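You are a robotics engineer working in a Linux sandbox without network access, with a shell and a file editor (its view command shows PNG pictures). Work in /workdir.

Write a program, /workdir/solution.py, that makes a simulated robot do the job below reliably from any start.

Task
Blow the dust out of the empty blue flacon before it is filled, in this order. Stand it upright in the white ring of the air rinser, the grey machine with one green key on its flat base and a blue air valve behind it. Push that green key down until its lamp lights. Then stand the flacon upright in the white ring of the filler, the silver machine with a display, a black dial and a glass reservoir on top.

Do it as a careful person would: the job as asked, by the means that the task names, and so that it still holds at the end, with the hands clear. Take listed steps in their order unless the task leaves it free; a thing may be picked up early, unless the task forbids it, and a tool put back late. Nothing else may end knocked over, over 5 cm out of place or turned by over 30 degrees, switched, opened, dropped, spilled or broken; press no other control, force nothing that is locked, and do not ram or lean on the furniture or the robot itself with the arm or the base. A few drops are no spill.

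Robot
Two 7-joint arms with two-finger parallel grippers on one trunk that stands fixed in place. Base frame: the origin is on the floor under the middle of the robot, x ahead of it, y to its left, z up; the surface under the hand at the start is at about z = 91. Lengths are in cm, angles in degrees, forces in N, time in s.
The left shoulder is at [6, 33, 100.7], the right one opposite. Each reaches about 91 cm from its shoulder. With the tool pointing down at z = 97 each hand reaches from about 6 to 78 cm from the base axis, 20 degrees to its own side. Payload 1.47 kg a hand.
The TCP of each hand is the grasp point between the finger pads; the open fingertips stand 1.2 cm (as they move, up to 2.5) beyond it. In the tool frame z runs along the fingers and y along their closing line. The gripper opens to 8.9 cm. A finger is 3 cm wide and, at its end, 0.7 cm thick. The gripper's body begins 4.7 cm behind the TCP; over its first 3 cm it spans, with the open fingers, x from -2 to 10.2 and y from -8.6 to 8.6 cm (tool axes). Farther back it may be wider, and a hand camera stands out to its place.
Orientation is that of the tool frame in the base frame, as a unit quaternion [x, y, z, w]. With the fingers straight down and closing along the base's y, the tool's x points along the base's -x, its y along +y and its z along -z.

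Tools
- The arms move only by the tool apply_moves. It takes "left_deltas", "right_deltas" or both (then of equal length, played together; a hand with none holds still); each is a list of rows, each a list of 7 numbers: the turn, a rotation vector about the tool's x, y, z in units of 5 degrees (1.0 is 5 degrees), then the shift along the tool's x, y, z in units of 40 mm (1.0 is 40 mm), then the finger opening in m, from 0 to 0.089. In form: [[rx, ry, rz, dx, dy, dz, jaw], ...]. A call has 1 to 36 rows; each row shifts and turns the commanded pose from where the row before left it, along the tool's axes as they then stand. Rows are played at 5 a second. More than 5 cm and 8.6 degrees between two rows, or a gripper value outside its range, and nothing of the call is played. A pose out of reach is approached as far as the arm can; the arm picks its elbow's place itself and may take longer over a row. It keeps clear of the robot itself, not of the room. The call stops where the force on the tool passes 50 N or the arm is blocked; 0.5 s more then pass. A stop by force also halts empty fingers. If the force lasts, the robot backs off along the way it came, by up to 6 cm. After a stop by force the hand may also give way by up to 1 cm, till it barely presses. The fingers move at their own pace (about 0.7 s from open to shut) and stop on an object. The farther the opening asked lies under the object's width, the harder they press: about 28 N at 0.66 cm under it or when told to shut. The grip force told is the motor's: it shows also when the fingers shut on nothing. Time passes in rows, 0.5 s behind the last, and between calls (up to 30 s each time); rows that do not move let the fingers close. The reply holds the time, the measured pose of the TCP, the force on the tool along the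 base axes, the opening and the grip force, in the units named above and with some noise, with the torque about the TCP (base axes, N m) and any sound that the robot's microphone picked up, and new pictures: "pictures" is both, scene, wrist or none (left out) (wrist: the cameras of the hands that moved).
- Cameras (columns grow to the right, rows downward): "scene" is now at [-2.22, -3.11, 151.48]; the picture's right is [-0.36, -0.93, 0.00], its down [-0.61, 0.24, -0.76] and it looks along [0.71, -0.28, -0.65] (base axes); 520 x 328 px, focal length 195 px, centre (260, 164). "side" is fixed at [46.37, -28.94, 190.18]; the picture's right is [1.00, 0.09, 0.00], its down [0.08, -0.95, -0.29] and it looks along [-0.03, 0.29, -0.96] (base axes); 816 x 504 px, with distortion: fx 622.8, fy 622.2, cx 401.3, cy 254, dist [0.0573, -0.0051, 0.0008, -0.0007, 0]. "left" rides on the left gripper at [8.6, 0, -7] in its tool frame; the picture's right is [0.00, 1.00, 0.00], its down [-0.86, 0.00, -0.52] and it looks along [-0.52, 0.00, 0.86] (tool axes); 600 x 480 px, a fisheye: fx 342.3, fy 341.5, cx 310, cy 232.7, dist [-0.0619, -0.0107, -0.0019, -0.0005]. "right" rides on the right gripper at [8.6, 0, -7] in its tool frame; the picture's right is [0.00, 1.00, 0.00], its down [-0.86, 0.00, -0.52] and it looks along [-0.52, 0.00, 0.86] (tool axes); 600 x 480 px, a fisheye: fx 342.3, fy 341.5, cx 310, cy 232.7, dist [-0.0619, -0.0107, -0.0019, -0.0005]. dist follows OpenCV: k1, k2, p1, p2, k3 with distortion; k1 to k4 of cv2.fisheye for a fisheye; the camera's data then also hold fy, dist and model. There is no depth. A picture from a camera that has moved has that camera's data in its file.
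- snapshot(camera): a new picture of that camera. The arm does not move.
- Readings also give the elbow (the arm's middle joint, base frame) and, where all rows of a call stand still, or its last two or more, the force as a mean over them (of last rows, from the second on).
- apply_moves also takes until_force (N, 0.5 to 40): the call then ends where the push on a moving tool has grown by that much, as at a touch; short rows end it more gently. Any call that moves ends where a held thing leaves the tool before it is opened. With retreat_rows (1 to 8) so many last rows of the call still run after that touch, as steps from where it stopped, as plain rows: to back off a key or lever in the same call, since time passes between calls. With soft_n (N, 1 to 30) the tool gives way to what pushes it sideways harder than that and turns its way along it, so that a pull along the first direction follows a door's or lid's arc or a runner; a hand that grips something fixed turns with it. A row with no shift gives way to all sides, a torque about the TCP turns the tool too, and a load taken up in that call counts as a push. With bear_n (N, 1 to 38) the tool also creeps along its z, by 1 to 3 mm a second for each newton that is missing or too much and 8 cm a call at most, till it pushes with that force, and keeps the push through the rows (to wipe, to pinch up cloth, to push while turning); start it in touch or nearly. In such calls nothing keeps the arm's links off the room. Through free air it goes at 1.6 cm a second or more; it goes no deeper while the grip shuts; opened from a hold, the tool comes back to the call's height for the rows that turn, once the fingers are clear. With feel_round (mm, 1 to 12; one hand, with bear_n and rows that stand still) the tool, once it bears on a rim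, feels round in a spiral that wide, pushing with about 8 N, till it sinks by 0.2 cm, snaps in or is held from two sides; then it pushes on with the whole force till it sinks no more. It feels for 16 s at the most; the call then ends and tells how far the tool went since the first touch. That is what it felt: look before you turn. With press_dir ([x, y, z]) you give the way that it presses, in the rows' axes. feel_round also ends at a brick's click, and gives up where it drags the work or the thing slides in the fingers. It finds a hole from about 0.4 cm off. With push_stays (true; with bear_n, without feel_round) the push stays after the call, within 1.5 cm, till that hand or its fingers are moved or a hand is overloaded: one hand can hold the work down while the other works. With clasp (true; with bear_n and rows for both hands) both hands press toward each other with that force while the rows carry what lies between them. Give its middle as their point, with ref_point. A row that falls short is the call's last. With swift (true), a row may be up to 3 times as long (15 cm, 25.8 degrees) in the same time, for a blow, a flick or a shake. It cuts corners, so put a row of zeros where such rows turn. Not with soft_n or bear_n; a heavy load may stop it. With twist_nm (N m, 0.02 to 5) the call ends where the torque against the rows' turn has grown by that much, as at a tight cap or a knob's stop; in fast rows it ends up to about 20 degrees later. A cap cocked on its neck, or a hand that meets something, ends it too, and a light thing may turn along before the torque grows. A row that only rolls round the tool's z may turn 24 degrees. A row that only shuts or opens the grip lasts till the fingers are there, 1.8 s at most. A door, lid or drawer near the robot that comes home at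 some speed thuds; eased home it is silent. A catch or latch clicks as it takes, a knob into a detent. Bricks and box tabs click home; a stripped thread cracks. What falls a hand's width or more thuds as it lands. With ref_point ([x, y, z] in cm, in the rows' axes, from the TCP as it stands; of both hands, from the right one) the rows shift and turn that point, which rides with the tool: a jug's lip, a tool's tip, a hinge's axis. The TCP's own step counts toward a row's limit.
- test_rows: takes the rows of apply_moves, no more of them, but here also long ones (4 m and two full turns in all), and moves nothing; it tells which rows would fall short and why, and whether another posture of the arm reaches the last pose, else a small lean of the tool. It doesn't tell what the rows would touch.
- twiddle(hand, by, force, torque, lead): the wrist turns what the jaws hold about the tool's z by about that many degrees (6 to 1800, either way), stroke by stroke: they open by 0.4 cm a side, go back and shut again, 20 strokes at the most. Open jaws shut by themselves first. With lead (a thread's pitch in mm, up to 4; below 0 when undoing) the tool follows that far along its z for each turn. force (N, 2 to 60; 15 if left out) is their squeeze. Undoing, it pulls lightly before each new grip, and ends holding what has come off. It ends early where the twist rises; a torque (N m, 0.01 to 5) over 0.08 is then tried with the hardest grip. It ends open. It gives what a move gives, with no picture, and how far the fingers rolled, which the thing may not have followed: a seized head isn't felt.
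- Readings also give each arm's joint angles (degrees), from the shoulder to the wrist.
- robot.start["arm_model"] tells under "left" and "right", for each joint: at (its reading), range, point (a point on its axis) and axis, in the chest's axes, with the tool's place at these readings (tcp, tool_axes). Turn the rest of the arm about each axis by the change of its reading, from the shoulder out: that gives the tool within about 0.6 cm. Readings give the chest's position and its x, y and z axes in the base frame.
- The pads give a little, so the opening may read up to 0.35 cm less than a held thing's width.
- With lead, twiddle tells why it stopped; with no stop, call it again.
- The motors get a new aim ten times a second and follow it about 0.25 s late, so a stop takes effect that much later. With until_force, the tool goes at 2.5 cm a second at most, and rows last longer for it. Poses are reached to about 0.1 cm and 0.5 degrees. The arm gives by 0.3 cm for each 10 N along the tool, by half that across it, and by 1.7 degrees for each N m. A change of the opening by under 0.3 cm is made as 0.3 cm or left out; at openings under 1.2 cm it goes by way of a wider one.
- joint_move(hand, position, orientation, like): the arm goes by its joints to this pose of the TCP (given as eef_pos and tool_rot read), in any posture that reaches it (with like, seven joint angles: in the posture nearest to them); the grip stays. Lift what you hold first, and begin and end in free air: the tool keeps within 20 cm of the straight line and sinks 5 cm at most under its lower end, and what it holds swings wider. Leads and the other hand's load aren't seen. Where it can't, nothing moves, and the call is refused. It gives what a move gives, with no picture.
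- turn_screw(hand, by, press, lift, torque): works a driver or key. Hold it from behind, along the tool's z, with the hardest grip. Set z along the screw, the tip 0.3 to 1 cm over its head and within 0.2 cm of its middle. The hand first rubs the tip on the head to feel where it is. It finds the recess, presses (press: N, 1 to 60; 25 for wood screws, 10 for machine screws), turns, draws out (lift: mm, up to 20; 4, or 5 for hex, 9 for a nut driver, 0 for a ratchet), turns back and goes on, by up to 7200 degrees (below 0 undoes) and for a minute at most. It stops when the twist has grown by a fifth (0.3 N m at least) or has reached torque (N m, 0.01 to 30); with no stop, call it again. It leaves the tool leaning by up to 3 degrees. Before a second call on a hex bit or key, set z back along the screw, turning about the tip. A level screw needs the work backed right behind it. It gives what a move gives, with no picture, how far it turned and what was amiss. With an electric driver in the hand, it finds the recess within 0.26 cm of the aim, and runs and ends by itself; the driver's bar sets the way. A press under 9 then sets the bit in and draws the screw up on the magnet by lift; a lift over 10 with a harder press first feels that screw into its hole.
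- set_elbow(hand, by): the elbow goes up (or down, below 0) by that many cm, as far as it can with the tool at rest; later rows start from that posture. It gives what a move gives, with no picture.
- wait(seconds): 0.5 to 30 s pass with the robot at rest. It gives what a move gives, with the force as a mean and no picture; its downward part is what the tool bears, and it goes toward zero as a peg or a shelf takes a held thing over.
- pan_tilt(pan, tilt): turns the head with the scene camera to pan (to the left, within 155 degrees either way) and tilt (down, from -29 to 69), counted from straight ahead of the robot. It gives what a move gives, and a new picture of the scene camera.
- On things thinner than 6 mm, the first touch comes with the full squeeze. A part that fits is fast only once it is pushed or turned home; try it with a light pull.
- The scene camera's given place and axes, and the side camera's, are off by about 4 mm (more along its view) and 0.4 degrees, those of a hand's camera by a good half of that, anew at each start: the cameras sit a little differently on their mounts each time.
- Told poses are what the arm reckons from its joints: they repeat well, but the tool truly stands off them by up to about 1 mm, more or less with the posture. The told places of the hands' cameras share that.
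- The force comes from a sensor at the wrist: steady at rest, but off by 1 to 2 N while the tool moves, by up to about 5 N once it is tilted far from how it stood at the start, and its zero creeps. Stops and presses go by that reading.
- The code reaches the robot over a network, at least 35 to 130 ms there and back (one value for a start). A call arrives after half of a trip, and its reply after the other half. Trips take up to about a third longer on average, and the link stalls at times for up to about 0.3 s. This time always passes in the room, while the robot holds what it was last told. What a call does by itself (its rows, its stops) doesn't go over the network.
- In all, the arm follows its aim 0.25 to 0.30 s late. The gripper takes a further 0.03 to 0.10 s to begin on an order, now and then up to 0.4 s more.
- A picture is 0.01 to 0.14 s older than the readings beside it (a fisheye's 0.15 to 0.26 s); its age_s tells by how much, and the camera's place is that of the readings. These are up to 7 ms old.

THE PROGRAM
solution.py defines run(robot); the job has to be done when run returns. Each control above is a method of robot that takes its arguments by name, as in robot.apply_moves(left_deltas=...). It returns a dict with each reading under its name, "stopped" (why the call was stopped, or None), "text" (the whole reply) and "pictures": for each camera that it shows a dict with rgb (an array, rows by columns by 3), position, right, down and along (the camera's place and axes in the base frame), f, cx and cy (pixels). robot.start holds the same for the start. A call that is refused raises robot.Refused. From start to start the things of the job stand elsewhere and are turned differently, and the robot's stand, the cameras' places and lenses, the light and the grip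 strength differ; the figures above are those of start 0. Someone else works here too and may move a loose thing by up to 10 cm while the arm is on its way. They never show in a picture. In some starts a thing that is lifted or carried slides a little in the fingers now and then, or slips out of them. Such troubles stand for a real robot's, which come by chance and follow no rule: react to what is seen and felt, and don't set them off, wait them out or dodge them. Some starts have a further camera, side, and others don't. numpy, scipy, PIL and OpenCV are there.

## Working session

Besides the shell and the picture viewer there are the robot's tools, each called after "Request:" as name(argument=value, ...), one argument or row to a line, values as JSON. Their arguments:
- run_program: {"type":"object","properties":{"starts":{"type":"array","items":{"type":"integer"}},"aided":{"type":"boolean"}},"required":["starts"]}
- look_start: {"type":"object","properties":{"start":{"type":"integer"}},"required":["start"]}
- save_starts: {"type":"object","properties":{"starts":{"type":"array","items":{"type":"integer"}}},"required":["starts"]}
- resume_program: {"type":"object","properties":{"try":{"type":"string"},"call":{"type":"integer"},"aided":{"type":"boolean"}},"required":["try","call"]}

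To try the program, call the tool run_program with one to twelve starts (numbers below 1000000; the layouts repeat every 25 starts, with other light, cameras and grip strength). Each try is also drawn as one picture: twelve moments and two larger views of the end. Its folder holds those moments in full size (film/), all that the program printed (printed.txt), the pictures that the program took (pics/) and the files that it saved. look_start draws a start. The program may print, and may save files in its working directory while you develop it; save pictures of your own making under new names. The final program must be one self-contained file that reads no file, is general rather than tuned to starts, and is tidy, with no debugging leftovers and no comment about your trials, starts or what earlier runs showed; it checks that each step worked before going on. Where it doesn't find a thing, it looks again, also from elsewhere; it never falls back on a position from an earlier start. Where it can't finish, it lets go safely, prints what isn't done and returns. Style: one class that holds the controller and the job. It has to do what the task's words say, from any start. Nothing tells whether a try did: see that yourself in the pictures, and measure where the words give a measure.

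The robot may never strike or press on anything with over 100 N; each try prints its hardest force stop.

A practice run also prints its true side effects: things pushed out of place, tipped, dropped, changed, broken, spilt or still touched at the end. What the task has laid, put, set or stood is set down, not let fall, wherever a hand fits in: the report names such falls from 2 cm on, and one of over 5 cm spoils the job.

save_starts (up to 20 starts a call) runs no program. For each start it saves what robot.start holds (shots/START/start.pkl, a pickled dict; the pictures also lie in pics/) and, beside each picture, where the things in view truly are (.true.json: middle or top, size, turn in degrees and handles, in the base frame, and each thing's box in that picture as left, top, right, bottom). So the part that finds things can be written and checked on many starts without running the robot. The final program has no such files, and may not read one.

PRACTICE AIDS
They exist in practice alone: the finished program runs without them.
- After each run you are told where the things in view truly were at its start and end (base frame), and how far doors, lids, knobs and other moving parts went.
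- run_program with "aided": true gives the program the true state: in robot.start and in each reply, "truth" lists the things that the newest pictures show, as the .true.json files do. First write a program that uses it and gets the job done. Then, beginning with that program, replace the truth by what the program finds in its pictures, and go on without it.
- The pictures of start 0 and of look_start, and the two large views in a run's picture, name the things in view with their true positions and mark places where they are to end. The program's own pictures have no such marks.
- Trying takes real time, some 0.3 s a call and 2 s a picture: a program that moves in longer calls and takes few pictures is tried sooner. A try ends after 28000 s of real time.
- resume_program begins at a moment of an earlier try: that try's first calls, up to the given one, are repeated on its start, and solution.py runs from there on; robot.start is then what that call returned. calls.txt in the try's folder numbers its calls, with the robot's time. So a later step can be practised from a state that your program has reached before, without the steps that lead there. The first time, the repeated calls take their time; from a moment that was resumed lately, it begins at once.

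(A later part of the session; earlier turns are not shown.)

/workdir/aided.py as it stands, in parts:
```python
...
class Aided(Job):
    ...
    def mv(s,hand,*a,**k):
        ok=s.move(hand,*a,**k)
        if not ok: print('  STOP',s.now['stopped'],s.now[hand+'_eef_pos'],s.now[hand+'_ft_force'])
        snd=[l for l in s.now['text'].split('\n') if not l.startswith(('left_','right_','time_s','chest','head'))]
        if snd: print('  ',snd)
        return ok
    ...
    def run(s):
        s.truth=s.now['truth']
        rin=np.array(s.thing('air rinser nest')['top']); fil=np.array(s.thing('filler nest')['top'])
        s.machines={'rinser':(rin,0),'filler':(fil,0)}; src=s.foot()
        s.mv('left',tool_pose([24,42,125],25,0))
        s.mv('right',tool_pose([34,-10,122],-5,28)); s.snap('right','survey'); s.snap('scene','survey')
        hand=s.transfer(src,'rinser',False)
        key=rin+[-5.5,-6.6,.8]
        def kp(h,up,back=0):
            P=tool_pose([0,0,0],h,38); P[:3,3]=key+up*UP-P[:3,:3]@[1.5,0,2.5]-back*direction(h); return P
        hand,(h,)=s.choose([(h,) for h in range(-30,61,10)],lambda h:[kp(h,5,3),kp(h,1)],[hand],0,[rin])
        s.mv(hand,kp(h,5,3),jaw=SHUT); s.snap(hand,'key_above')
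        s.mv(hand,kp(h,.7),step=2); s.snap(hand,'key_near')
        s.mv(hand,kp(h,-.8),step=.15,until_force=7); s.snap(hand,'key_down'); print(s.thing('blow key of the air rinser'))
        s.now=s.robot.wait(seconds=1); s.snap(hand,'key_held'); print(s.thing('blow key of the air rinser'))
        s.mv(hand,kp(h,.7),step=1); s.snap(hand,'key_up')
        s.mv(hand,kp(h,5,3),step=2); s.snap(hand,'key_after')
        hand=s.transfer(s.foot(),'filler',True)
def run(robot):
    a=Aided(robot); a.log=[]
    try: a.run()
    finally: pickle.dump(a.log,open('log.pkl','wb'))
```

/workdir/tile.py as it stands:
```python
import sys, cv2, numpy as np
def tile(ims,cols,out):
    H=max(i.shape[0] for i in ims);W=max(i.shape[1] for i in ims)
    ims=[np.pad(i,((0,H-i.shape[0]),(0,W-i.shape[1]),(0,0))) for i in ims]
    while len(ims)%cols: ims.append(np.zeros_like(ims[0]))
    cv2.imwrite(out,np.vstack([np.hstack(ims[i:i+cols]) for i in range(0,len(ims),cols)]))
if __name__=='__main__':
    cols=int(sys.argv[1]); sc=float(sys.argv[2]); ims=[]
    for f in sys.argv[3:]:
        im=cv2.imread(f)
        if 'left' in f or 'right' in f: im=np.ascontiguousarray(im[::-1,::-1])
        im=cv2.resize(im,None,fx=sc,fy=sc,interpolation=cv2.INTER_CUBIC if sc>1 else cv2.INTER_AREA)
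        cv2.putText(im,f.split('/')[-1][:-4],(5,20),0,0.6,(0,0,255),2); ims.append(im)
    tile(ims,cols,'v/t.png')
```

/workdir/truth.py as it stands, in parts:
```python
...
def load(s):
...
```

View /workdir/v/t.png

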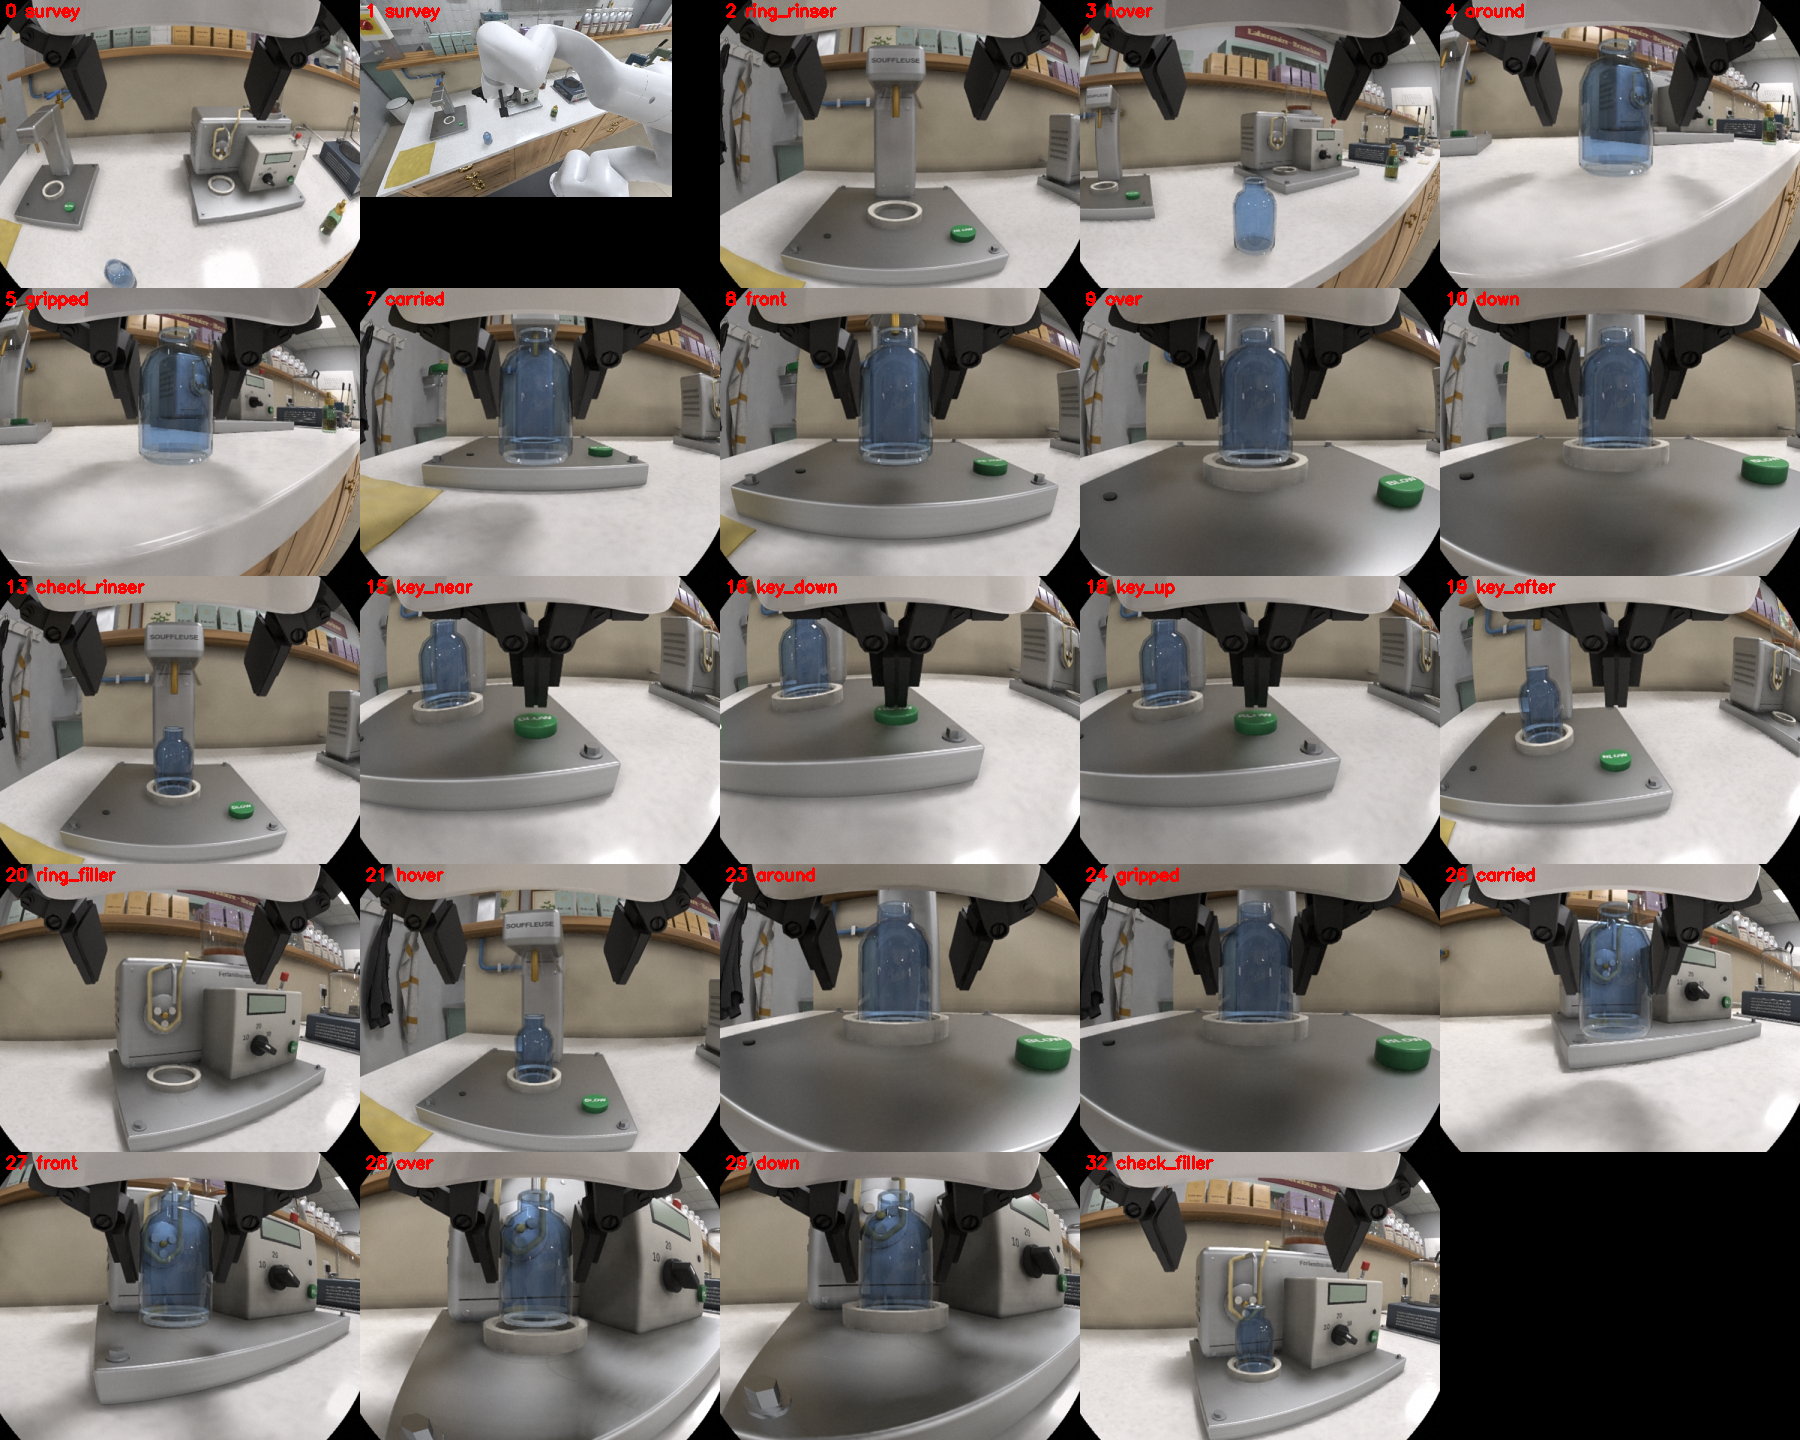

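```bash
cd /workdir; sed -i "s/range(-30,61,10)/range(10,61,10)/; s/if not l.startswith(('left_','right_','time_s','chest','head'))/if not l.startswith(('left_','right_','time_s','chest','head','right joints','left joints','stopped'))/" aided.py
sed -i "s/^def run(robot):/import sys\ndef run(robot):\n    sys.stdout=open('out.txt','w',buffering=1)/" aided.py
cat core.py aided.py > solution.py
```

```text
(no output)
```

Request:
run_program(
  starts=[1,2,3,4,5,6,7,8],
  aided=true,
)

```text
start 1: the program ran to its end; ended at 74 s after 66 calls; force stops 0; side effects: none; picture: runs/006_start1/film.png
truly, at the start (base frame, cm): flacon middle [51.4, -9.4, 94.9], turned -66.0 degrees; air rinser nest top [57.0, 13.0, 93.0], turned -90.0 degrees; blow key of the air rinser middle [51.5, 6.4, 93.4], slid to -0.0 (shut 0.0, open 0.3); filler nest top [57.0, -28.0, 93.0], turned -90.0 degrees; polishing cloth middle [37.7, 29.2, 91.1], its own corners [[46.0, 20.4, 91.1], [46.6, 37.1, 91.2], [29.9, 37.8, 91.1], [29.3, 21.1, 91.2]], 100% lying open; air valve of the air rinser middle [70.8, 13.0, 113.5], turned to 90.0 degrees (shut 0.0, open 90.0); dose dial of the flacon filler middle [52.9, -37.8, 97.2], turned to 0.0 degrees (shut 0.0, open 120.0); power switch of the flacon filler middle [56.6, -46.0, 105.9], turned to -0.0 degrees (shut 0.0, open 50.0); fill key of the flacon filler middle [53.6, -45.5, 95.8], slid to -0.0 (shut 0.0, open 0.3)
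truly, at the end (base frame, cm): flacon middle [42.6, 10.0, 94.9], turned -14.0 degrees; air rinser nest top [57.0, 13.0, 93.0], turned -90.0 degrees; blow key of the air rinser middle [51.5, 6.4, 93.4], slid to -0.0 (shut 0.0, open 0.3); filler nest top [57.0, -28.0, 93.0], turned -90.0 degrees; dose dial of the flacon filler middle [52.9, -37.8, 97.2], turned to 0.0 degrees (shut 0.0, open 120.0); power switch of the flacon filler middle [56.6, -46.0, 105.9], turned to -0.0 degrees (shut 0.0, open 50.0); fill key of the flacon filler middle [53.6, -45.5, 95.8], slid to -0.0 (shut 0.0, open 0.3); polishing cloth middle [37.7, 29.2, 91.1], its own corners [[46.0, 20.4, 91.1], [46.6, 37.1, 91.2], [29.9, 37.8, 91.1], [29.3, 21.1, 91.2]], 100% lying open; top left bottling bench drawer middle [52.7, 8.6, 78.7], slid to 0.0 (shut 0.0, open 47.5)
truly, parts that move: blow key of the air rinser slides from 0 (shut) to 3 (open) mm: -0 at the start, -0 to 3 on the way, -0 at the end; air valve of the air rinser turns from 0 (shut) to 90 (open) degrees: 90 at the start, 90 to 90 on the way, 90 at the end; dose dial of the flacon filler turns from 0 (shut) to 120 (open) degrees: 0 at the start, 0 to 0 on the way, 0 at the end; power switch of the flacon filler turns from 0 (shut) to 50 (open) degrees: -0 at the start, -0 to -0 on the way, -0 at the end; fill key of the flacon filler slides from 0 (shut) to 3 (open) mm: -0 at the start, -0 to -0 on the way, -0 at the end; top left bottling bench drawer slides from 0 (shut) to 475 (open) mm: 0 at the start, 0 to 0 on the way, 0 at the end; second left bottling bench drawer slides from 0 (shut) to 475 (open) mm: 0 at the start, 0 to 0 on the way, 0 at the end

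start 2: the program ran to its end; ended at 73 s after 66 calls; force stops 0; side effects: none; picture: runs/006_start2/film.png
truly, at the start (base frame, cm): flacon middle [59.8, -0.3, 94.9], turned -108.0 degrees; air rinser nest top [72.0, 23.0, 93.0], turned -90.0 degrees; blow key of the air rinser middle [66.5, 16.4, 93.4], slid to -0.0 (shut 0.0, open 0.3); filler nest top [72.0, -18.0, 93.0], turned -90.0 degrees; dose dial of the flacon filler middle [67.9, -27.8, 97.2], turned to 0.0 degrees (shut 0.0, open 120.0); polishing cloth middle [52.7, 39.3, 91.1], its own corners [[61.0, 30.4, 91.1], [61.5, 47.1, 91.2], [44.8, 47.8, 91.1], [44.3, 31.1, 91.2]], 100% lying open; power switch of the flacon filler middle [71.6, -36.0, 105.9], turned to -0.0 degrees (shut 0.0, open 50.0)
truly, at the end (base frame, cm): flacon middle [72.0, -17.9, 96.9], turned -138.0 degrees; air rinser nest top [72.0, 23.0, 93.0], turned -90.0 degrees; blow key of the air rinser middle [66.5, 16.4, 93.4], slid to -0.0 (shut 0.0, open 0.3); filler nest top [72.0, -18.0, 93.0], turned -90.0 degrees; dose dial of the flacon filler middle [67.9, -27.8, 97.2], turned to 0.0 degrees (shut 0.0, open 120.0); power switch of the flacon filler middle [71.6, -36.0, 105.9], turned to -0.0 degrees (shut 0.0, open 50.0); fill key of the flacon filler middle [68.6, -35.5, 95.8], slid to -0.0 (shut 0.0, open 0.3); spray head middle [64.4, -49.0, 99.4], turned 90.0 degrees; flacon middle [64.4, -49.0, 94.9], turned 90.0 degrees; top left bottling bench drawer middle [67.7, 18.6, 78.7], slid to 0.0 (shut 0.0, open 47.5); polishing cloth middle [52.7, 39.3, 91.1], its own corners [[61.0, 30.4, 91.1], [61.5, 47.1, 91.2], [44.8, 47.8, 91.1], [44.3, 31.1, 91.2]], 100% lying open
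truly, parts that move: blow key of the air rinser slides from 0 (shut) to 3 (open) mm: -0 at the start, -0 to 3 on the way, -0 at the end; dose dial of the flacon filler turns from 0 (shut) to 120 (open) degrees: 0 at the start, 0 to 0 on the way, 0 at the end; power switch of the flacon filler turns from 0 (shut) to 50 (open) degrees: -0 at the start, -0 to -0 on the way, -0 at the end; air valve of the air rinser turns from 0 (shut) to 90 (open) degrees: 90 at the start, 90 to 90 on the way, 90 at the end; top left bottling bench drawer slides from 0 (shut) to 475 (open) mm: 0 at the start, 0 to 0 on the way, 0 at the end; second left bottling bench drawer slides from 0 (shut) to 475 (open) mm: 0 at the start, 0 to 0 on the way, 0 at the end; fill key of the flacon filler slides from 0 (shut) to 3 (open) mm: -0 at the start, -0 to -0 on the way, -0 at the end

start 3: the program ran to its end; ended at 77 s after 66 calls; force stops 0; side effects: flacon tipped; picture: runs/006_start3/film.png
truly, at the start (base frame, cm): flacon middle [37.8, -14.0, 94.9], turned -10.0 degrees; air rinser nest top [62.0, 23.0, 93.0], turned -90.0 degrees; blow key of the air rinser middle [56.5, 16.4, 93.4], slid to -0.0 (shut 0.0, open 0.3); filler nest top [62.0, -18.0, 93.0], turned -90.0 degrees; polishing cloth middle [42.7, 39.2, 91.1], its own corners [[51.0, 30.4, 91.1], [51.6, 47.1, 91.2], [34.9, 47.8, 91.1], [34.3, 31.1, 91.2]], 100% lying open; air valve of the air rinser middle [75.8, 23.0, 113.5], turned to 90.0 degrees (shut 0.0, open 90.0); dose dial of the flacon filler middle [57.9, -27.8, 97.2], turned to 0.0 degrees (shut 0.0, open 120.0)
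truly, at the end (base frame, cm): flacon middle [62.1, -18.0, 95.8], turned -125.0 degrees; air rinser nest top [62.0, 23.0, 93.0], turned -90.0 degrees; blow key of the air rinser middle [56.5, 16.4, 93.4], slid to -0.0 (shut 0.0, open 0.3); filler nest top [62.0, -18.0, 93.0], turned -90.0 degrees; dose dial of the flacon filler middle [57.9, -27.8, 97.2], turned to 0.0 degrees (shut 0.0, open 120.0); power switch of the flacon filler middle [61.6, -36.0, 105.9], turned to -0.0 degrees (shut 0.0, open 50.0); fill key of the flacon filler middle [58.6, -35.5, 95.8], slid to -0.0 (shut 0.0, open 0.3); polishing cloth middle [42.7, 39.2, 91.1], its own corners [[51.0, 30.4, 91.1], [51.6, 47.1, 91.2], [34.9, 47.8, 91.1], [34.3, 31.1, 91.2]], 100% lying open; top left bottling bench drawer middle [57.7, 18.6, 78.7], slid to 0.0 (shut 0.0, open 47.5); air valve of the air rinser middle [75.8, 23.0, 113.5], turned to 90.0 degrees (shut 0.0, open 90.0); large beaker middle [75.0, -51.0, 95.8], turned -85.0 degrees
truly, parts that move: blow key of the air rinser slides from 0 (shut) to 3 (open) mm: -0 at the start, -0 to 3 on the way, -0 at the end; air valve of the air rinser turns from 0 (shut) to 90 (open) degrees: 90 at the start, 90 to 90 on the way, 90 at the end; dose dial of the flacon filler turns from 0 (shut) to 120 (open) degrees: 0 at the start, 0 to 0 on the way, 0 at the end; power switch of the flacon filler turns from 0 (shut) to 50 (open) degrees: -0 at the start, -0 to -0 on the way, -0 at the end; fill key of the flacon filler slides from 0 (shut) to 3 (open) mm: -0 at the start, -0 to -0 on the way, -0 at the end; top left bottling bench drawer slides from 0 (shut) to 475 (open) mm: 0 at the start, 0 to 0 on the way, 0 at the end; second left bottling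 bench drawer slides from 0 (shut) to 475 (open) mm: 0 at the start, 0 to 0 on the way, 0 at the end

start 4: the program ran to its end; ended at 79 s after 66 calls; force stops 0; side effects: none; picture: runs/006_start4/film.png
truly, at the start (base frame, cm): flacon middle [38.6, -4.5, 94.9], turned 105.0 degrees; air rinser nest top [62.0, 23.0, 93.0], turned -90.0 degrees; blow key of the air rinser middle [56.5, 16.4, 93.4], slid to -0.0 (shut 0.0, open 0.3); filler nest top [62.0, -18.0, 93.0], turned -90.0 degrees; dose dial of the flacon filler middle [57.9, -27.8, 97.2], turned to 0.0 degrees (shut 0.0, open 120.0); power switch of the flacon filler middle [61.6, -36.0, 105.9], turned to -0.0 degrees (shut 0.0, open 50.0); spray head middle [43.0, -43.6, 99.4], turned 90.0 degrees; fill key of the flacon filler middle [58.6, -35.5, 95.8], slid to -0.0 (shut 0.0, open 0.3); flacon middle [43.0, -43.6, 94.9], turned 90.0 degrees
truly, at the end (base frame, cm): flacon middle [62.0, -17.9, 96.9], turned 106.0 degrees; air rinser nest top [62.0, 23.0, 93.0], turned -90.0 degrees; blow key of the air rinser middle [56.5, 16.4, 93.4], slid to -0.0 (shut 0.0, open 0.3); filler nest top [62.0, -18.0, 93.0], turned -90.0 degrees; dose dial of the flacon filler middle [57.9, -27.8, 97.2], turned to 0.0 degrees (shut 0.0, open 120.0); power switch of the flacon filler middle [61.6, -36.0, 105.9], turned to -0.0 degrees (shut 0.0, open 50.0); fill key of the flacon filler middle [58.6, -35.5, 95.8], slid to -0.0 (shut 0.0, open 0.3); spray head middle [43.0, -43.6, 99.4], turned 90.0 degrees; flacon middle [43.0, -43.6, 94.9], turned 90.0 degrees; polishing cloth middle [42.7, 39.3, 91.1], its own corners [[51.0, 30.4, 91.1], [51.5, 47.1, 91.2], [34.8, 47.8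, 91.1], [34.3, 31.1, 91.2]], 100% lying open; top left bottling bench drawer middle [57.7, 18.6, 78.7], slid to 0.0 (shut 0.0, open 47.5)
truly, parts that move: blow key of the air rinser slides from 0 (shut) to 3 (open) mm: -0 at the start, -0 to 3 on the way, -0 at the end; dose dial of the flacon filler turns from 0 (shut) to 120 (open) degrees: 0 at the start, 0 to 0 on the way, 0 at the end; power switch of the flacon filler turns from 0 (shut) to 50 (open) degrees: -0 at the start, -0 to -0 on the way, -0 at the end; fill key of the flacon filler slides from 0 (shut) to 3 (open) mm: -0 at the start, -0 to -0 on the way, -0 at the end; air valve of the air rinser turns from 0 (shut) to 90 (open) degrees: 90 at the start, 90 to 90 on the way, 90 at the end; top left bottling bench drawer slides from 0 (shut) to 475 (open) mm: 0 at the start, 0 to 0 on the way, 0 at the end; second left bottling bench drawer slides from 0 (shut) to 475 (open) mm: 0 at the start, 0 to 0 on the way, 0 at the end

start 5: the program ran to its end; ended at 74 s after 66 calls; force stops 0; side effects: none; picture: runs/006_start5/film.png
truly, at the start (base frame, cm): flacon middle [52.3, 4.8, 94.9], turned 64.0 degrees; air rinser nest top [77.0, 18.0, 93.0], turned -90.0 degrees; blow key of the air rinser middle [71.5, 11.4, 93.4], slid to -0.0 (shut 0.0, open 0.3); filler nest top [77.0, -23.0, 93.0], turned -90.0 degrees
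truly, at the end (base frame, cm): flacon middle [76.9, -23.0, 96.9], turned 59.0 degrees; air rinser nest top [77.0, 18.0, 93.0], turned -90.0 degrees; blow key of the air rinser middle [71.5, 11.4, 93.4], slid to -0.0 (shut 0.0, open 0.3); filler nest top [77.0, -23.0, 93.0], turned -90.0 degrees; dose dial of the flacon filler middle [72.9, -32.8, 97.2], turned to 0.0 degrees (shut 0.0, open 120.0); power switch of the flacon filler middle [76.6, -41.0, 105.9], turned to -0.0 degrees (shut 0.0, open 50.0); fill key of the flacon filler middle [73.6, -40.5, 95.8], slid to -0.0 (shut 0.0, open 0.3); spray head middle [58.0, -47.8, 99.4], turned 90.0 degrees; flacon middle [58.0, -47.8, 94.9], turned 90.0 degrees; top left bottling bench drawer middle [72.7, 13.6, 78.7], slid to 0.0 (shut 0.0, open 47.5)
truly, parts that move: blow key of the air rinser slides from 0 (shut) to 3 (open) mm: -0 at the start, -0 to 3 on the way, -0 at the end; air valve of the air rinser turns from 0 (shut) to 90 (open) degrees: 90 at the start, 90 to 90 on the way, 90 at the end; top left bottling bench drawer slides from 0 (shut) to 475 (open) mm: 0 at the start, 0 to 0 on the way, 0 at the end; second left bottling bench drawer slides from 0 (shut) to 475 (open) mm: 0 at the start, 0 to 0 on the way, 0 at the end; dose dial of the flacon filler turns from 0 (shut) to 120 (open) degrees: 0 at the start, 0 to 0 on the way, 0 at the end; power switch of the flacon filler turns from 0 (shut) to 50 (open) degrees: -0 at the start, -0 to -0 on the way, -0 at the end; fill key of the flacon filler slides from 0 (shut) to 3 (open) mm: -0 at the start, -0 to -0 on the way, -0 at the end

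start 6: the program ran to its end; ended at 69 s after 66 calls; force stops 0; side effects: none; picture: runs/006_start6/film.png
truly, at the start (base frame, cm): flacon middle [65.6, 5.0, 94.9], turned 150.0 degrees; air rinser nest top [62.0, 23.0, 93.0], turned -90.0 degrees; blow key of the air rinser middle [56.5, 16.4, 93.4], slid to -0.0 (shut 0.0, open 0.3); filler nest top [62.0, -18.0, 93.0], turned -90.0 degrees; dose dial of the flacon filler middle [57.9, -27.8, 97.2], turned to 0.0 degrees (shut 0.0, open 120.0); polishing cloth middle [42.7, 39.3, 91.1], its own corners [[51.0, 30.4, 91.1], [51.5, 47.1, 91.2], [34.8, 47.8, 91.1], [34.3, 31.1, 91.2]], 100% lying open; power switch of the flacon filler middle [61.6, -36.0, 105.9], turned to -0.0 degrees (shut 0.0, open 50.0); fill key of the flacon filler middle [58.6, -35.5, 95.8], slid to -0.0 (shut 0.0, open 0.3); air valve of the air rinser middle [75.8, 23.0, 113.5], turned to 90.0 degrees (shut 0.0, open 90.0)
truly, at the end (base frame, cm): flacon middle [56.3, -16.1, 96.9], turned 137.0 degrees; air rinser nest top [62.0, 23.0, 93.0], turned -90.0 degrees; blow key of the air rinser middle [56.5, 16.4, 93.4], slid to -0.0 (shut 0.0, open 0.3); filler nest top [62.0, -18.0, 93.0], turned -90.0 degrees; dose dial of the flacon filler middle [57.9, -27.8, 97.2], turned to 0.0 degrees (shut 0.0, open 120.0); power switch of the flacon filler middle [61.6, -36.0, 105.9], turned to -0.0 degrees (shut 0.0, open 50.0); fill key of the flacon filler middle [58.6, -35.5, 95.8], slid to -0.0 (shut 0.0, open 0.3); polishing cloth middle [42.7, 39.3, 91.1], its own corners [[51.0, 30.4, 91.1], [51.5, 47.1, 91.2], [34.8, 47.8, 91.1], [34.3, 31.1, 91.2]], 100% lying open; spray head middle [43.0, -53.1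, 99.4], turned 90.0 degrees; flacon middle [43.0, -53.1, 94.9], turned 90.0 degrees; top left bottling bench drawer middle [57.7, 18.6, 78.7], slid to 0.0 (shut 0.0, open 47.5)
truly, parts that move: blow key of the air rinser slides from 0 (shut) to 3 (open) mm: -0 at the start, -0 to 3 on the way, -0 at the end; dose dial of the flacon filler turns from 0 (shut) to 120 (open) degrees: 0 at the start, 0 to 0 on the way, 0 at the end; power switch of the flacon filler turns from 0 (shut) to 50 (open) degrees: -0 at the start, -0 to -0 on the way, -0 at the end; fill key of the flacon filler slides from 0 (shut) to 3 (open) mm: -0 at the start, -0 to -0 on the way, -0 at the end; air valve of the air rinser turns from 0 (shut) to 90 (open) degrees: 90 at the start, 90 to 90 on the way, 90 at the end; top left bottling bench drawer slides from 0 (shut) to 475 (open) mm: 0 at the start, 0 to 0 on the way, 0 at the end; second left bottling bench drawer slides from 0 (shut) to 475 (open) mm: 0 at the start, 0 to 0 on the way, 0 at the end

start 7: the program ran to its end; ended at 68 s after 66 calls; force stops 0; side effects: flacon tipped; picture: runs/006_start7/film.png
truly, at the start (base frame, cm): flacon middle [49.7, -8.7, 94.9], turned -158.0 degrees; air rinser nest top [67.0, 8.0, 93.0], turned -90.0 degrees; blow key of the air rinser middle [61.5, 1.4, 93.4], slid to -0.0 (shut 0.0, open 0.3); filler nest top [67.0, -33.0, 93.0], turned -90.0 degrees; polishing cloth middle [47.7, 24.3, 91.1], its own corners [[56.0, 15.4, 91.1], [56.5, 32.1, 91.2], [39.8, 32.8, 91.1], [39.3, 16.1, 91.2]], 100% lying open
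truly, at the end (base frame, cm): flacon middle [58.0, -30.1, 95.0], turned -109.0 degrees; air rinser nest top [67.0, 8.0, 93.0], turned -90.0 degrees; blow key of the air rinser middle [61.5, 1.4, 93.4], slid to -0.0 (shut 0.0, open 0.3); filler nest top [67.0, -33.0, 93.0], turned -90.0 degrees; dose dial of the flacon filler middle [62.9, -42.8, 97.2], turned to 0.0 degrees (shut 0.0, open 120.0); power switch of the flacon filler middle [66.6, -51.0, 105.9], turned to -0.0 degrees (shut 0.0, open 50.0); fill key of the flacon filler middle [63.6, -50.5, 95.8], slid to -0.0 (shut 0.0, open 0.3); top left bottling bench drawer middle [62.7, 3.6, 78.7], slid to 0.0 (shut 0.0, open 47.5)
truly, parts that move: blow key of the air rinser slides from 0 (shut) to 3 (open) mm: -0 at the start, -0 to 3 on the way, -0 at the end; air valve of the air rinser turns from 0 (shut) to 90 (open) degrees: 90 at the start, 90 to 90 on the way, 90 at the end; top left bottling bench drawer slides from 0 (shut) to 475 (open) mm: 0 at the start, 0 to 0 on the way, 0 at the end; second left bottling bench drawer slides from 0 (shut) to 475 (open) mm: 0 at the start, 0 to 0 on the way, 0 at the end; dose dial of the flacon filler turns from 0 (shut) to 120 (open) degrees: 0 at the start, 0 to 0 on the way, 0 at the end; fill key of the flacon filler slides from 0 (shut) to 3 (open) mm: -0 at the start, -0 to -0 on the way, -0 at the end; power switch of the flacon filler turns from 0 (shut) to 50 (open) degrees: -0 at the start, -0 to -0 on the way, -0 at the end

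start 8: the program ran to its end; ended at 75 s after 66 calls; force stops 0; side effects: flacon tipped; picture: runs/006_start8/film.png
truly, at the start (base frame, cm): flacon middle [45.5, -17.6, 94.9], turned 177.0 degrees; air rinser nest top [62.0, 23.0, 93.0], turned -90.0 degrees; blow key of the air rinser middle [56.5, 16.4, 93.4], slid to -0.0 (shut 0.0, open 0.3); filler nest top [62.0, -18.0, 93.0], turned -90.0 degrees; dose dial of the flacon filler middle [57.9, -27.8, 97.2], turned to 0.0 degrees (shut 0.0, open 120.0); power switch of the flacon filler middle [61.6, -36.0, 105.9], turned to -0.0 degrees (shut 0.0, open 50.0); fill key of the flacon filler middle [58.6, -35.5, 95.8], slid to -0.0 (shut 0.0, open 0.3)
truly, at the end (base frame, cm): flacon middle [45.4, -4.3, 93.1], turned -170.0 degrees; air rinser nest top [62.0, 23.0, 93.0], turned -90.0 degrees; blow key of the air rinser middle [56.5, 16.4, 93.4], slid to -0.0 (shut 0.0, open 0.3); filler nest top [62.0, -18.0, 93.0], turned -90.0 degrees; dose dial of the flacon filler middle [57.9, -27.8, 97.2], turned to 0.0 degrees (shut 0.0, open 120.0); power switch of the flacon filler middle [61.6, -36.0, 105.9], turned to -0.0 degrees (shut 0.0, open 50.0); fill key of the flacon filler middle [58.6, -35.5, 95.8], slid to -0.0 (shut 0.0, open 0.3); polishing cloth middle [42.7, 39.3, 91.1], its own corners [[51.0, 30.4, 91.1], [51.5, 47.1, 91.2], [34.8, 47.8, 91.1], [34.3, 31.1, 91.2]], 100% lying open; top left bottling bench drawer middle [57.7, 18.6, 78.7], slid to 0.0 (shut 0.0, open 47.5); air valve of the air rinser middle [75.8, 23.0, 113.5], turned to 90.0 degrees (shut 0.0, open 90.0)
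truly, parts that move: blow key of the air rinser slides from 0 (shut) to 3 (open) mm: -0 at the start, -0 to 3 on the way, -0 at the end; dose dial of the flacon filler turns from 0 (shut) to 120 (open) degrees: 0 at the start, 0 to 0 on the way, 0 at the end; power switch of the flacon filler turns from 0 (shut) to 50 (open) degrees: -0 at the start, -0 to -0 on the way, -0 at the end; fill key of the flacon filler slides from 0 (shut) to 3 (open) mm: -0 at the start, -0 to -0 on the way, -0 at the end; air valve of the air rinser turns from 0 (shut) to 90 (open) degrees: 90 at the start, 90 to 90 on the way, 90 at the end; top left bottling bench drawer slides from 0 (shut) to 475 (open) mm: 0 at the start, 0 to 0 on the way, 0 at the end; second left bottling bench drawer slides from 0 (shut) to 475 (open) mm: 0 at the start, 0 to 0 on the way, 0 at the end
```

```bash
cd /workdir; cat > brief.py <<'E'
import sys,re
for f in sys.argv[1:]:
    print('==',f); last=None
    for l in open(f):
        m=re.match(r'(\w+) t ([\d.]+) .* F (\[.*?\]) op (\S+) fl (.*) rel (.*)',l)
        if m:
            if m[1] in('hover','gripped','lifted','carried','front','over','down','released'): print(' ',m[1],m[2],m[4],m[5],m[6] if m[1]!='hover' else '')
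        elif 'STOP' in l and 'changed by as much' not in l or 'heard' in l and 'click' not in l: print(l.strip()[:260])
E
python3 brief.py runs/006_start{1,3,6,7,8}/out.txt
```

```text
== runs/006_start1/out.txt
  hover 10.6 8.88 ([51.4, -9.4, 94.9], 0) 
  gripped 15.2 4.32 ([51.4, -9.4, 94.9], 0) [ 1.19 -0.05 -1.1 ]
  lifted 17.0 4.28 ([51.4, -9.4, 98.4], 0) [ 1.21 -0.01 -1.14]
  carried 20.6 4.04 ([43.9, 13.0, 98.0], 4) [ 1.15 -0.03 -1.52]
  front 22.5 4.04 ([50.9, 13.0, 97.8], 4) [ 1.06  0.   -1.53]
  over 24.0 4.04 ([51.7, 13.0, 97.7], 1) [ 1.07 -0.   -1.52]
  down 25.7 4.04 ([51.8, 13.1, 97.7], 1) [ 1.   -0.02 -1.51]
  released 27.4 5.84 ([51.5, 13.2, 96.9], 0) [ 0.7   0.21 -2.3 ]
  hover 48.1 8.88 ([51.5, 13.2, 96.9], 0) 
  gripped 53.7 4.4 ([51.6, 13.0, 96.9], 0) [ 1.2  -0.07 -1.12]
  lifted 55.2 4.4 ([51.5, 13.1, 98.4], 0) [ 1.14 -0.05 -1.12]
STOP stopped in row 8 (right hand): the held thing left the tool; the commanded pose is now the measured one [38.37, 7.24, 99.48] [0.4, -0.6, -0.1]
  carried 57.4 3.6 ([42.6, 10.0, 94.9], 0) [ 4.89  1.26 -4.58]
  front 62.0 3.6 ([42.6, 10.0, 94.9], 0) [-19.26  30.88  -4.4 ]
  over 65.8 3.6 ([42.6, 10.0, 94.9], 0) [-25.26  30.85  -4.2 ]
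  down 69.0 3.6 ([42.6, 10.0, 94.9], 0) [-25.26  30.83  -2.72]
  released 70.7 5.8 ([42.6, 10.0, 94.9], 0) [-25.26  30.83  -2.73]
== runs/006_start3/out.txt
  hover 11.2 8.88 ([37.8, -14.0, 94.9], 0) 
  gripped 15.4 7.44 ([35.4, -13.1, 94.9], 0) [-1.17 -1.07 -1.12]
STOP stopped in row 4 (right hand): the held thing left the tool; the commanded pose is now the measured one [36.96, -13.14, 99.04] [-0.3, -1.1, -1.6]
  lifted 16.9 4.2 ([36.8, -13.4, 95.6], 21) [ 0.07 -0.3  -3.44]
  carried 21.6 4.16 ([48.1, 20.2, 96.1], 20) [ 0.02 -0.32 -3.39]
  front 23.9 3.92 ([53.6, 21.3, 96.4], 62) [-1.38 -0.13 -2.91]
  over 27.6 3.88 ([59.3, 22.4, 96.4], 68) [-1.56 -0.15 -2.75]
  down 29.2 3.88 ([59.3, 22.3, 96.3], 70) [-1.65 -0.19 -2.72]
  released 30.6 5.84 ([59.1, 22.2, 96.2], 69) [-1.87 -0.27 -2.83]
  hover 51.1 8.88 ([59.1, 22.2, 96.2], 69) 
  gripped 56.7 4.16 ([59.1, 22.2, 96.2], 70) [ 1.23  0.02 -1.22]
  lifted 58.8 4.08 ([59.1, 22.3, 98.4], 70) [ 1.22  0.02 -1.22]
  carried 64.5 4.08 ([49.8, -13.5, 98.3], 70) [ 1.2   0.05 -1.22]
  front 66.2 4.08 ([56.4, -16.0, 98.1], 70) [ 1.22 -0.05 -1.26]
  over 69.7 4.08 ([61.2, -17.7, 97.9], 69) [ 1.21  0.03 -1.19]
  down 71.8 4.08 ([61.4, -17.7, 97.2], 69) [ 1.28  0.01 -1.26]
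  released 73.2 5.84 ([62.1, -18.0, 95.8], 96) [ 1.86 -0.02 -2.71]
== runs/006_start6/out.txt
  hover 9.7 8.89 ([65.6, 5.0, 94.9], 0) 
  gripped 14.0 4.25 ([65.6, 5.0, 94.9], 0) [ 1.14  0.02 -1.13]
  lifted 15.7 4.25 ([65.5, 4.9, 98.4], 0) [ 1.12 -0.03 -1.12]
  carried 19.1 4.25 ([49.2, 20.8, 98.4], 0) [ 1.1   0.09 -1.1 ]
  front 20.8 4.25 ([56.2, 21.9, 98.1], 0) [ 1.2  -0.03 -1.19]
  over 24.5 4.25 ([62.0, 23.0, 97.9], 0) [ 1.11  0.01 -1.18]
  down 27.5 4.25 ([62.0, 23.0, 96.9], 0) [ 1.11 -0.01 -1.13]
  released 28.8 5.8 ([62.0, 23.0, 96.9], 0) [ 1.11 -0.01 -1.12]
  hover 48.2 8.89 ([62.0, 23.0, 96.9], 0) 
  gripped 53.4 4.25 ([62.0, 23.0, 96.9], 0) [ 1.2   0.02 -1.08]
  lifted 54.7 4.25 ([62.0, 23.0, 98.4], 0) [ 1.23 -0.   -1.11]
  carried 60.3 4.03 ([49.9, -13.7, 98.3], 1) [ 1.32 -0.01 -1.08]
  front 62.0 4.03 ([56.5, -16.0, 97.8], 2) [ 1.27  0.09 -1.39]
  over 63.4 4.03 ([57.2, -16.2, 97.7], 2) [ 1.26  0.07 -1.39]
  down 64.7 4.03 ([57.2, -16.2, 97.7], 2) [ 1.26  0.06 -1.39]
  released 66.0 5.83 ([56.3, -16.1, 96.9], 0) [ 0.37 -0.15 -2.21]
== runs/006_start7/out.txt
  hover 10.2 8.87 ([49.7, -8.7, 94.9], 0) 
  gripped 14.4 4.35 ([49.7, -8.7, 94.9], 0) [ 1.2   0.   -1.11]
  lifted 16.0 4.35 ([49.7, -8.7, 98.4], 0) [ 1.15  0.03 -1.09]
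  carried 18.8 4.35 ([54.0, 8.0, 98.4], 0) [ 1.15 -0.   -1.12]
  front 20.4 4.35 ([61.1, 8.0, 98.2], 0) [ 1.24  0.03 -1.12]
  over 23.9 4.35 ([67.0, 8.0, 97.9], 0) [ 1.16  0.01 -1.18]
  down 26.8 4.35 ([67.0, 8.1, 96.9], 0) [ 1.15  0.06 -1.11]
  released 28.0 5.81 ([67.0, 8.1, 96.9], 0) [ 1.15  0.06 -1.11]
  hover 47.1 8.87 ([67.0, 8.1, 96.9], 0) 
  gripped 52.2 4.22 ([67.1, 8.1, 96.9], 0) [ 1.29 -0.   -1.08]
  lifted 54.0 4.08 ([67.0, 8.1, 96.9], 0) [ 1.19  0.01 -2.59]
  carried 60.2 4.05 ([55.7, -28.9, 97.1], 56) [ 2.19  0.02 -2.36]
  front 61.8 4.05 ([62.0, -31.0, 97.3], 49) [ 2.11  0.01 -2.34]
  over 62.9 4.05 ([62.2, -31.1, 97.4], 41) [ 1.98 -0.02 -2.37]
  down 64.2 4.05 ([62.2, -31.0, 97.4], 41) [ 1.94  0.05 -2.37]
  released 65.4 5.85 ([58.0, -30.1, 95.0], 93) [-2.31 -0.55 -4.77]
== runs/006_start8/out.txt
  hover 11.6 8.88 ([45.5, -17.6, 94.9], 0) 
  gripped 15.3 3.6 ([43.6, -8.8, 95.1], 10) [-7.05  2.44 -2.63]
  lifted 16.9 3.6 ([43.1, -8.3, 94.9], 0) [-8.04  2.54 -4.67]
  carried 21.8 3.6 ([42.2, -2.5, 93.1], 92) [ -9.63 -21.73  -6.38]
  front 23.4 3.6 ([42.2, -2.5, 93.1], 92) [-16.68 -21.75  -6.26]
  over 27.1 3.6 ([42.2, -2.5, 93.1], 92) [-22.65 -21.78  -6.03]
  down 30.1 3.6 ([42.2, -2.5, 93.1], 92) [-22.61 -21.8   -4.44]
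  released 31.6 5.8 ([42.2, -2.5, 93.1], 92) [-22.6  -21.8   -4.45]
  hover 50.2 8.84 ([42.2, -2.5, 93.1], 92) 
  gripped 55.0 3.56 ([45.4, -4.3, 93.1], 92) [ 4.66 -1.19 -1.23]
  lifted 57.1 3.56 ([45.4, -4.3, 93.1], 92) [ 4.66 -1.21 -6.52]
  carried 61.9 3.56 ([45.4, -4.3, 93.1], 92) [-6.12  7.17 -6.49]
  front 63.6 3.56 ([45.4, -4.3, 93.1], 92) [-13.17   7.18  -6.32]
  over 67.2 3.56 ([45.4, -4.3, 93.1], 92) [-19.13   7.18  -6.07]
  down 70.3 3.56 ([45.4, -4.3, 93.1], 92) [-19.13   7.18  -4.6 ]
  released 71.5 5.76 ([45.4, -4.3, 93.1], 92) [-19.13   7.18  -4.6 ]
```

```bash
cd /workdir; grep -h -E "^(around|plan)" runs/006_start{3,8}/out.txt | head -12 | cut -c1-170; grep -h -E "^(key_down|\{)" runs/006_start{1,2}/out.txt | cut -c1-200 | head -3; python3 - <<'E'
import pickle,cv2,numpy as np
from tile import tile
ims=[]
for s,idx in ((3,(3,4,6)),(8,(3,4)),(1,(6,7,26)),(7,(24,25,26)),(6,(25,26,27)),(2,(16,))):
    log=pickle.load(open(f'runs/006_start{s}/log.pkl','rb'))
    for i in idx:
        tag,cam,p,now,tr=log[i]
        im=cv2.resize(np.ascontiguousarray(p['rgb'][::-1,::-1,::-1]),None,fx=.6,fy=.6,interpolation=cv2.INTER_AREA)
        cv2.putText(im,f's{s} {tag}',(5,16),0,.55,(0,0,255),2); ims.append(im)
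tile(ims,5,'v/t.png')
E
```

```text
plan (np.float64(-2.6172372451361214), 'right', (-45, 10), np.float64(1.0829206933729585), np.float64(0.0))
around t 14.1 err [ 0.03 -0.01  0.03] 0.2 F [-0.1, -1.3, 2.7] op 7.44 fl ([35.4, -13.1, 94.9], 0) rel [-1.16 -1.08 -1.13]
plan (np.float64(-3.5356994004022932), 'right', (10,), np.float64(1.2634023189544679), np.float64(0.0))
plan (np.float64(-2.664784791338571), 'right', (20, -20), np.float64(1.0697761146008091), np.float64(0.0))
around t 54.6 err [-0.01 -0.02  0.08] 0.4 F [-1.0, -0.6, -0.4] op 7.0 fl ([59.1, 22.2, 96.2], 69) rel [ 1.22  0.01 -1.18]
plan (np.float64(-2.6497920821219454), 'right', (-60, 10), np.float64(1.0829206933729585), np.float64(0.0))
around t 13.8 err [0.4  0.48 1.73] 4.3 F [0.7, -1.7, 34.6] op 7.0 fl ([43.6, -8.8, 95.1], 10) rel [-7.06  2.46 -2.63]
plan (np.float64(-3.532468977395478), 'right', (10,), np.float64(1.2634023189544679), np.float64(0.0))
plan (np.float64(-1.8044601033797267), 'right', (-10, -20), np.float64(0.7775993347167969), np.float64(0.009669753780150359))
around t 53.5 err [0.04 0.04 0.23] 0.3 F [-2.0, 0.3, 3.4] op 7.0 fl ([44.2, -2.9, 93.1], 92) rel [ 3.21 -0.08 -1.33]
key_down t 36.7 err [-0.05 -0.04  0.4 ] 0.6 F [-0.9, -1.5, 6.4] op 0.0 fl ([51.5, 13.2, 96.9], 0) rel [1.55 6.73 0.61]
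{'name': 'blow key of the air rinser', 'centre': [51.5, 6.4, 93.1], 'handles': [[51.5, 6.4, 93.5]], 'moves': 'slides', 'axis': [0.0, 0.0, -1.0], 'now': 0.3, 'shut_open': [0.0, 0.3]}
{'name': 'blow key of the air rinser', 'centre': [51.5, 6.4, 93.1], 'handles': [[51.5, 6.4, 93.5]], 'moves': 'slides', 'axis': [0.0, 0.0, -1.0], 'now': 0.3, 'shut_open': [0.0, 0.3]}
```

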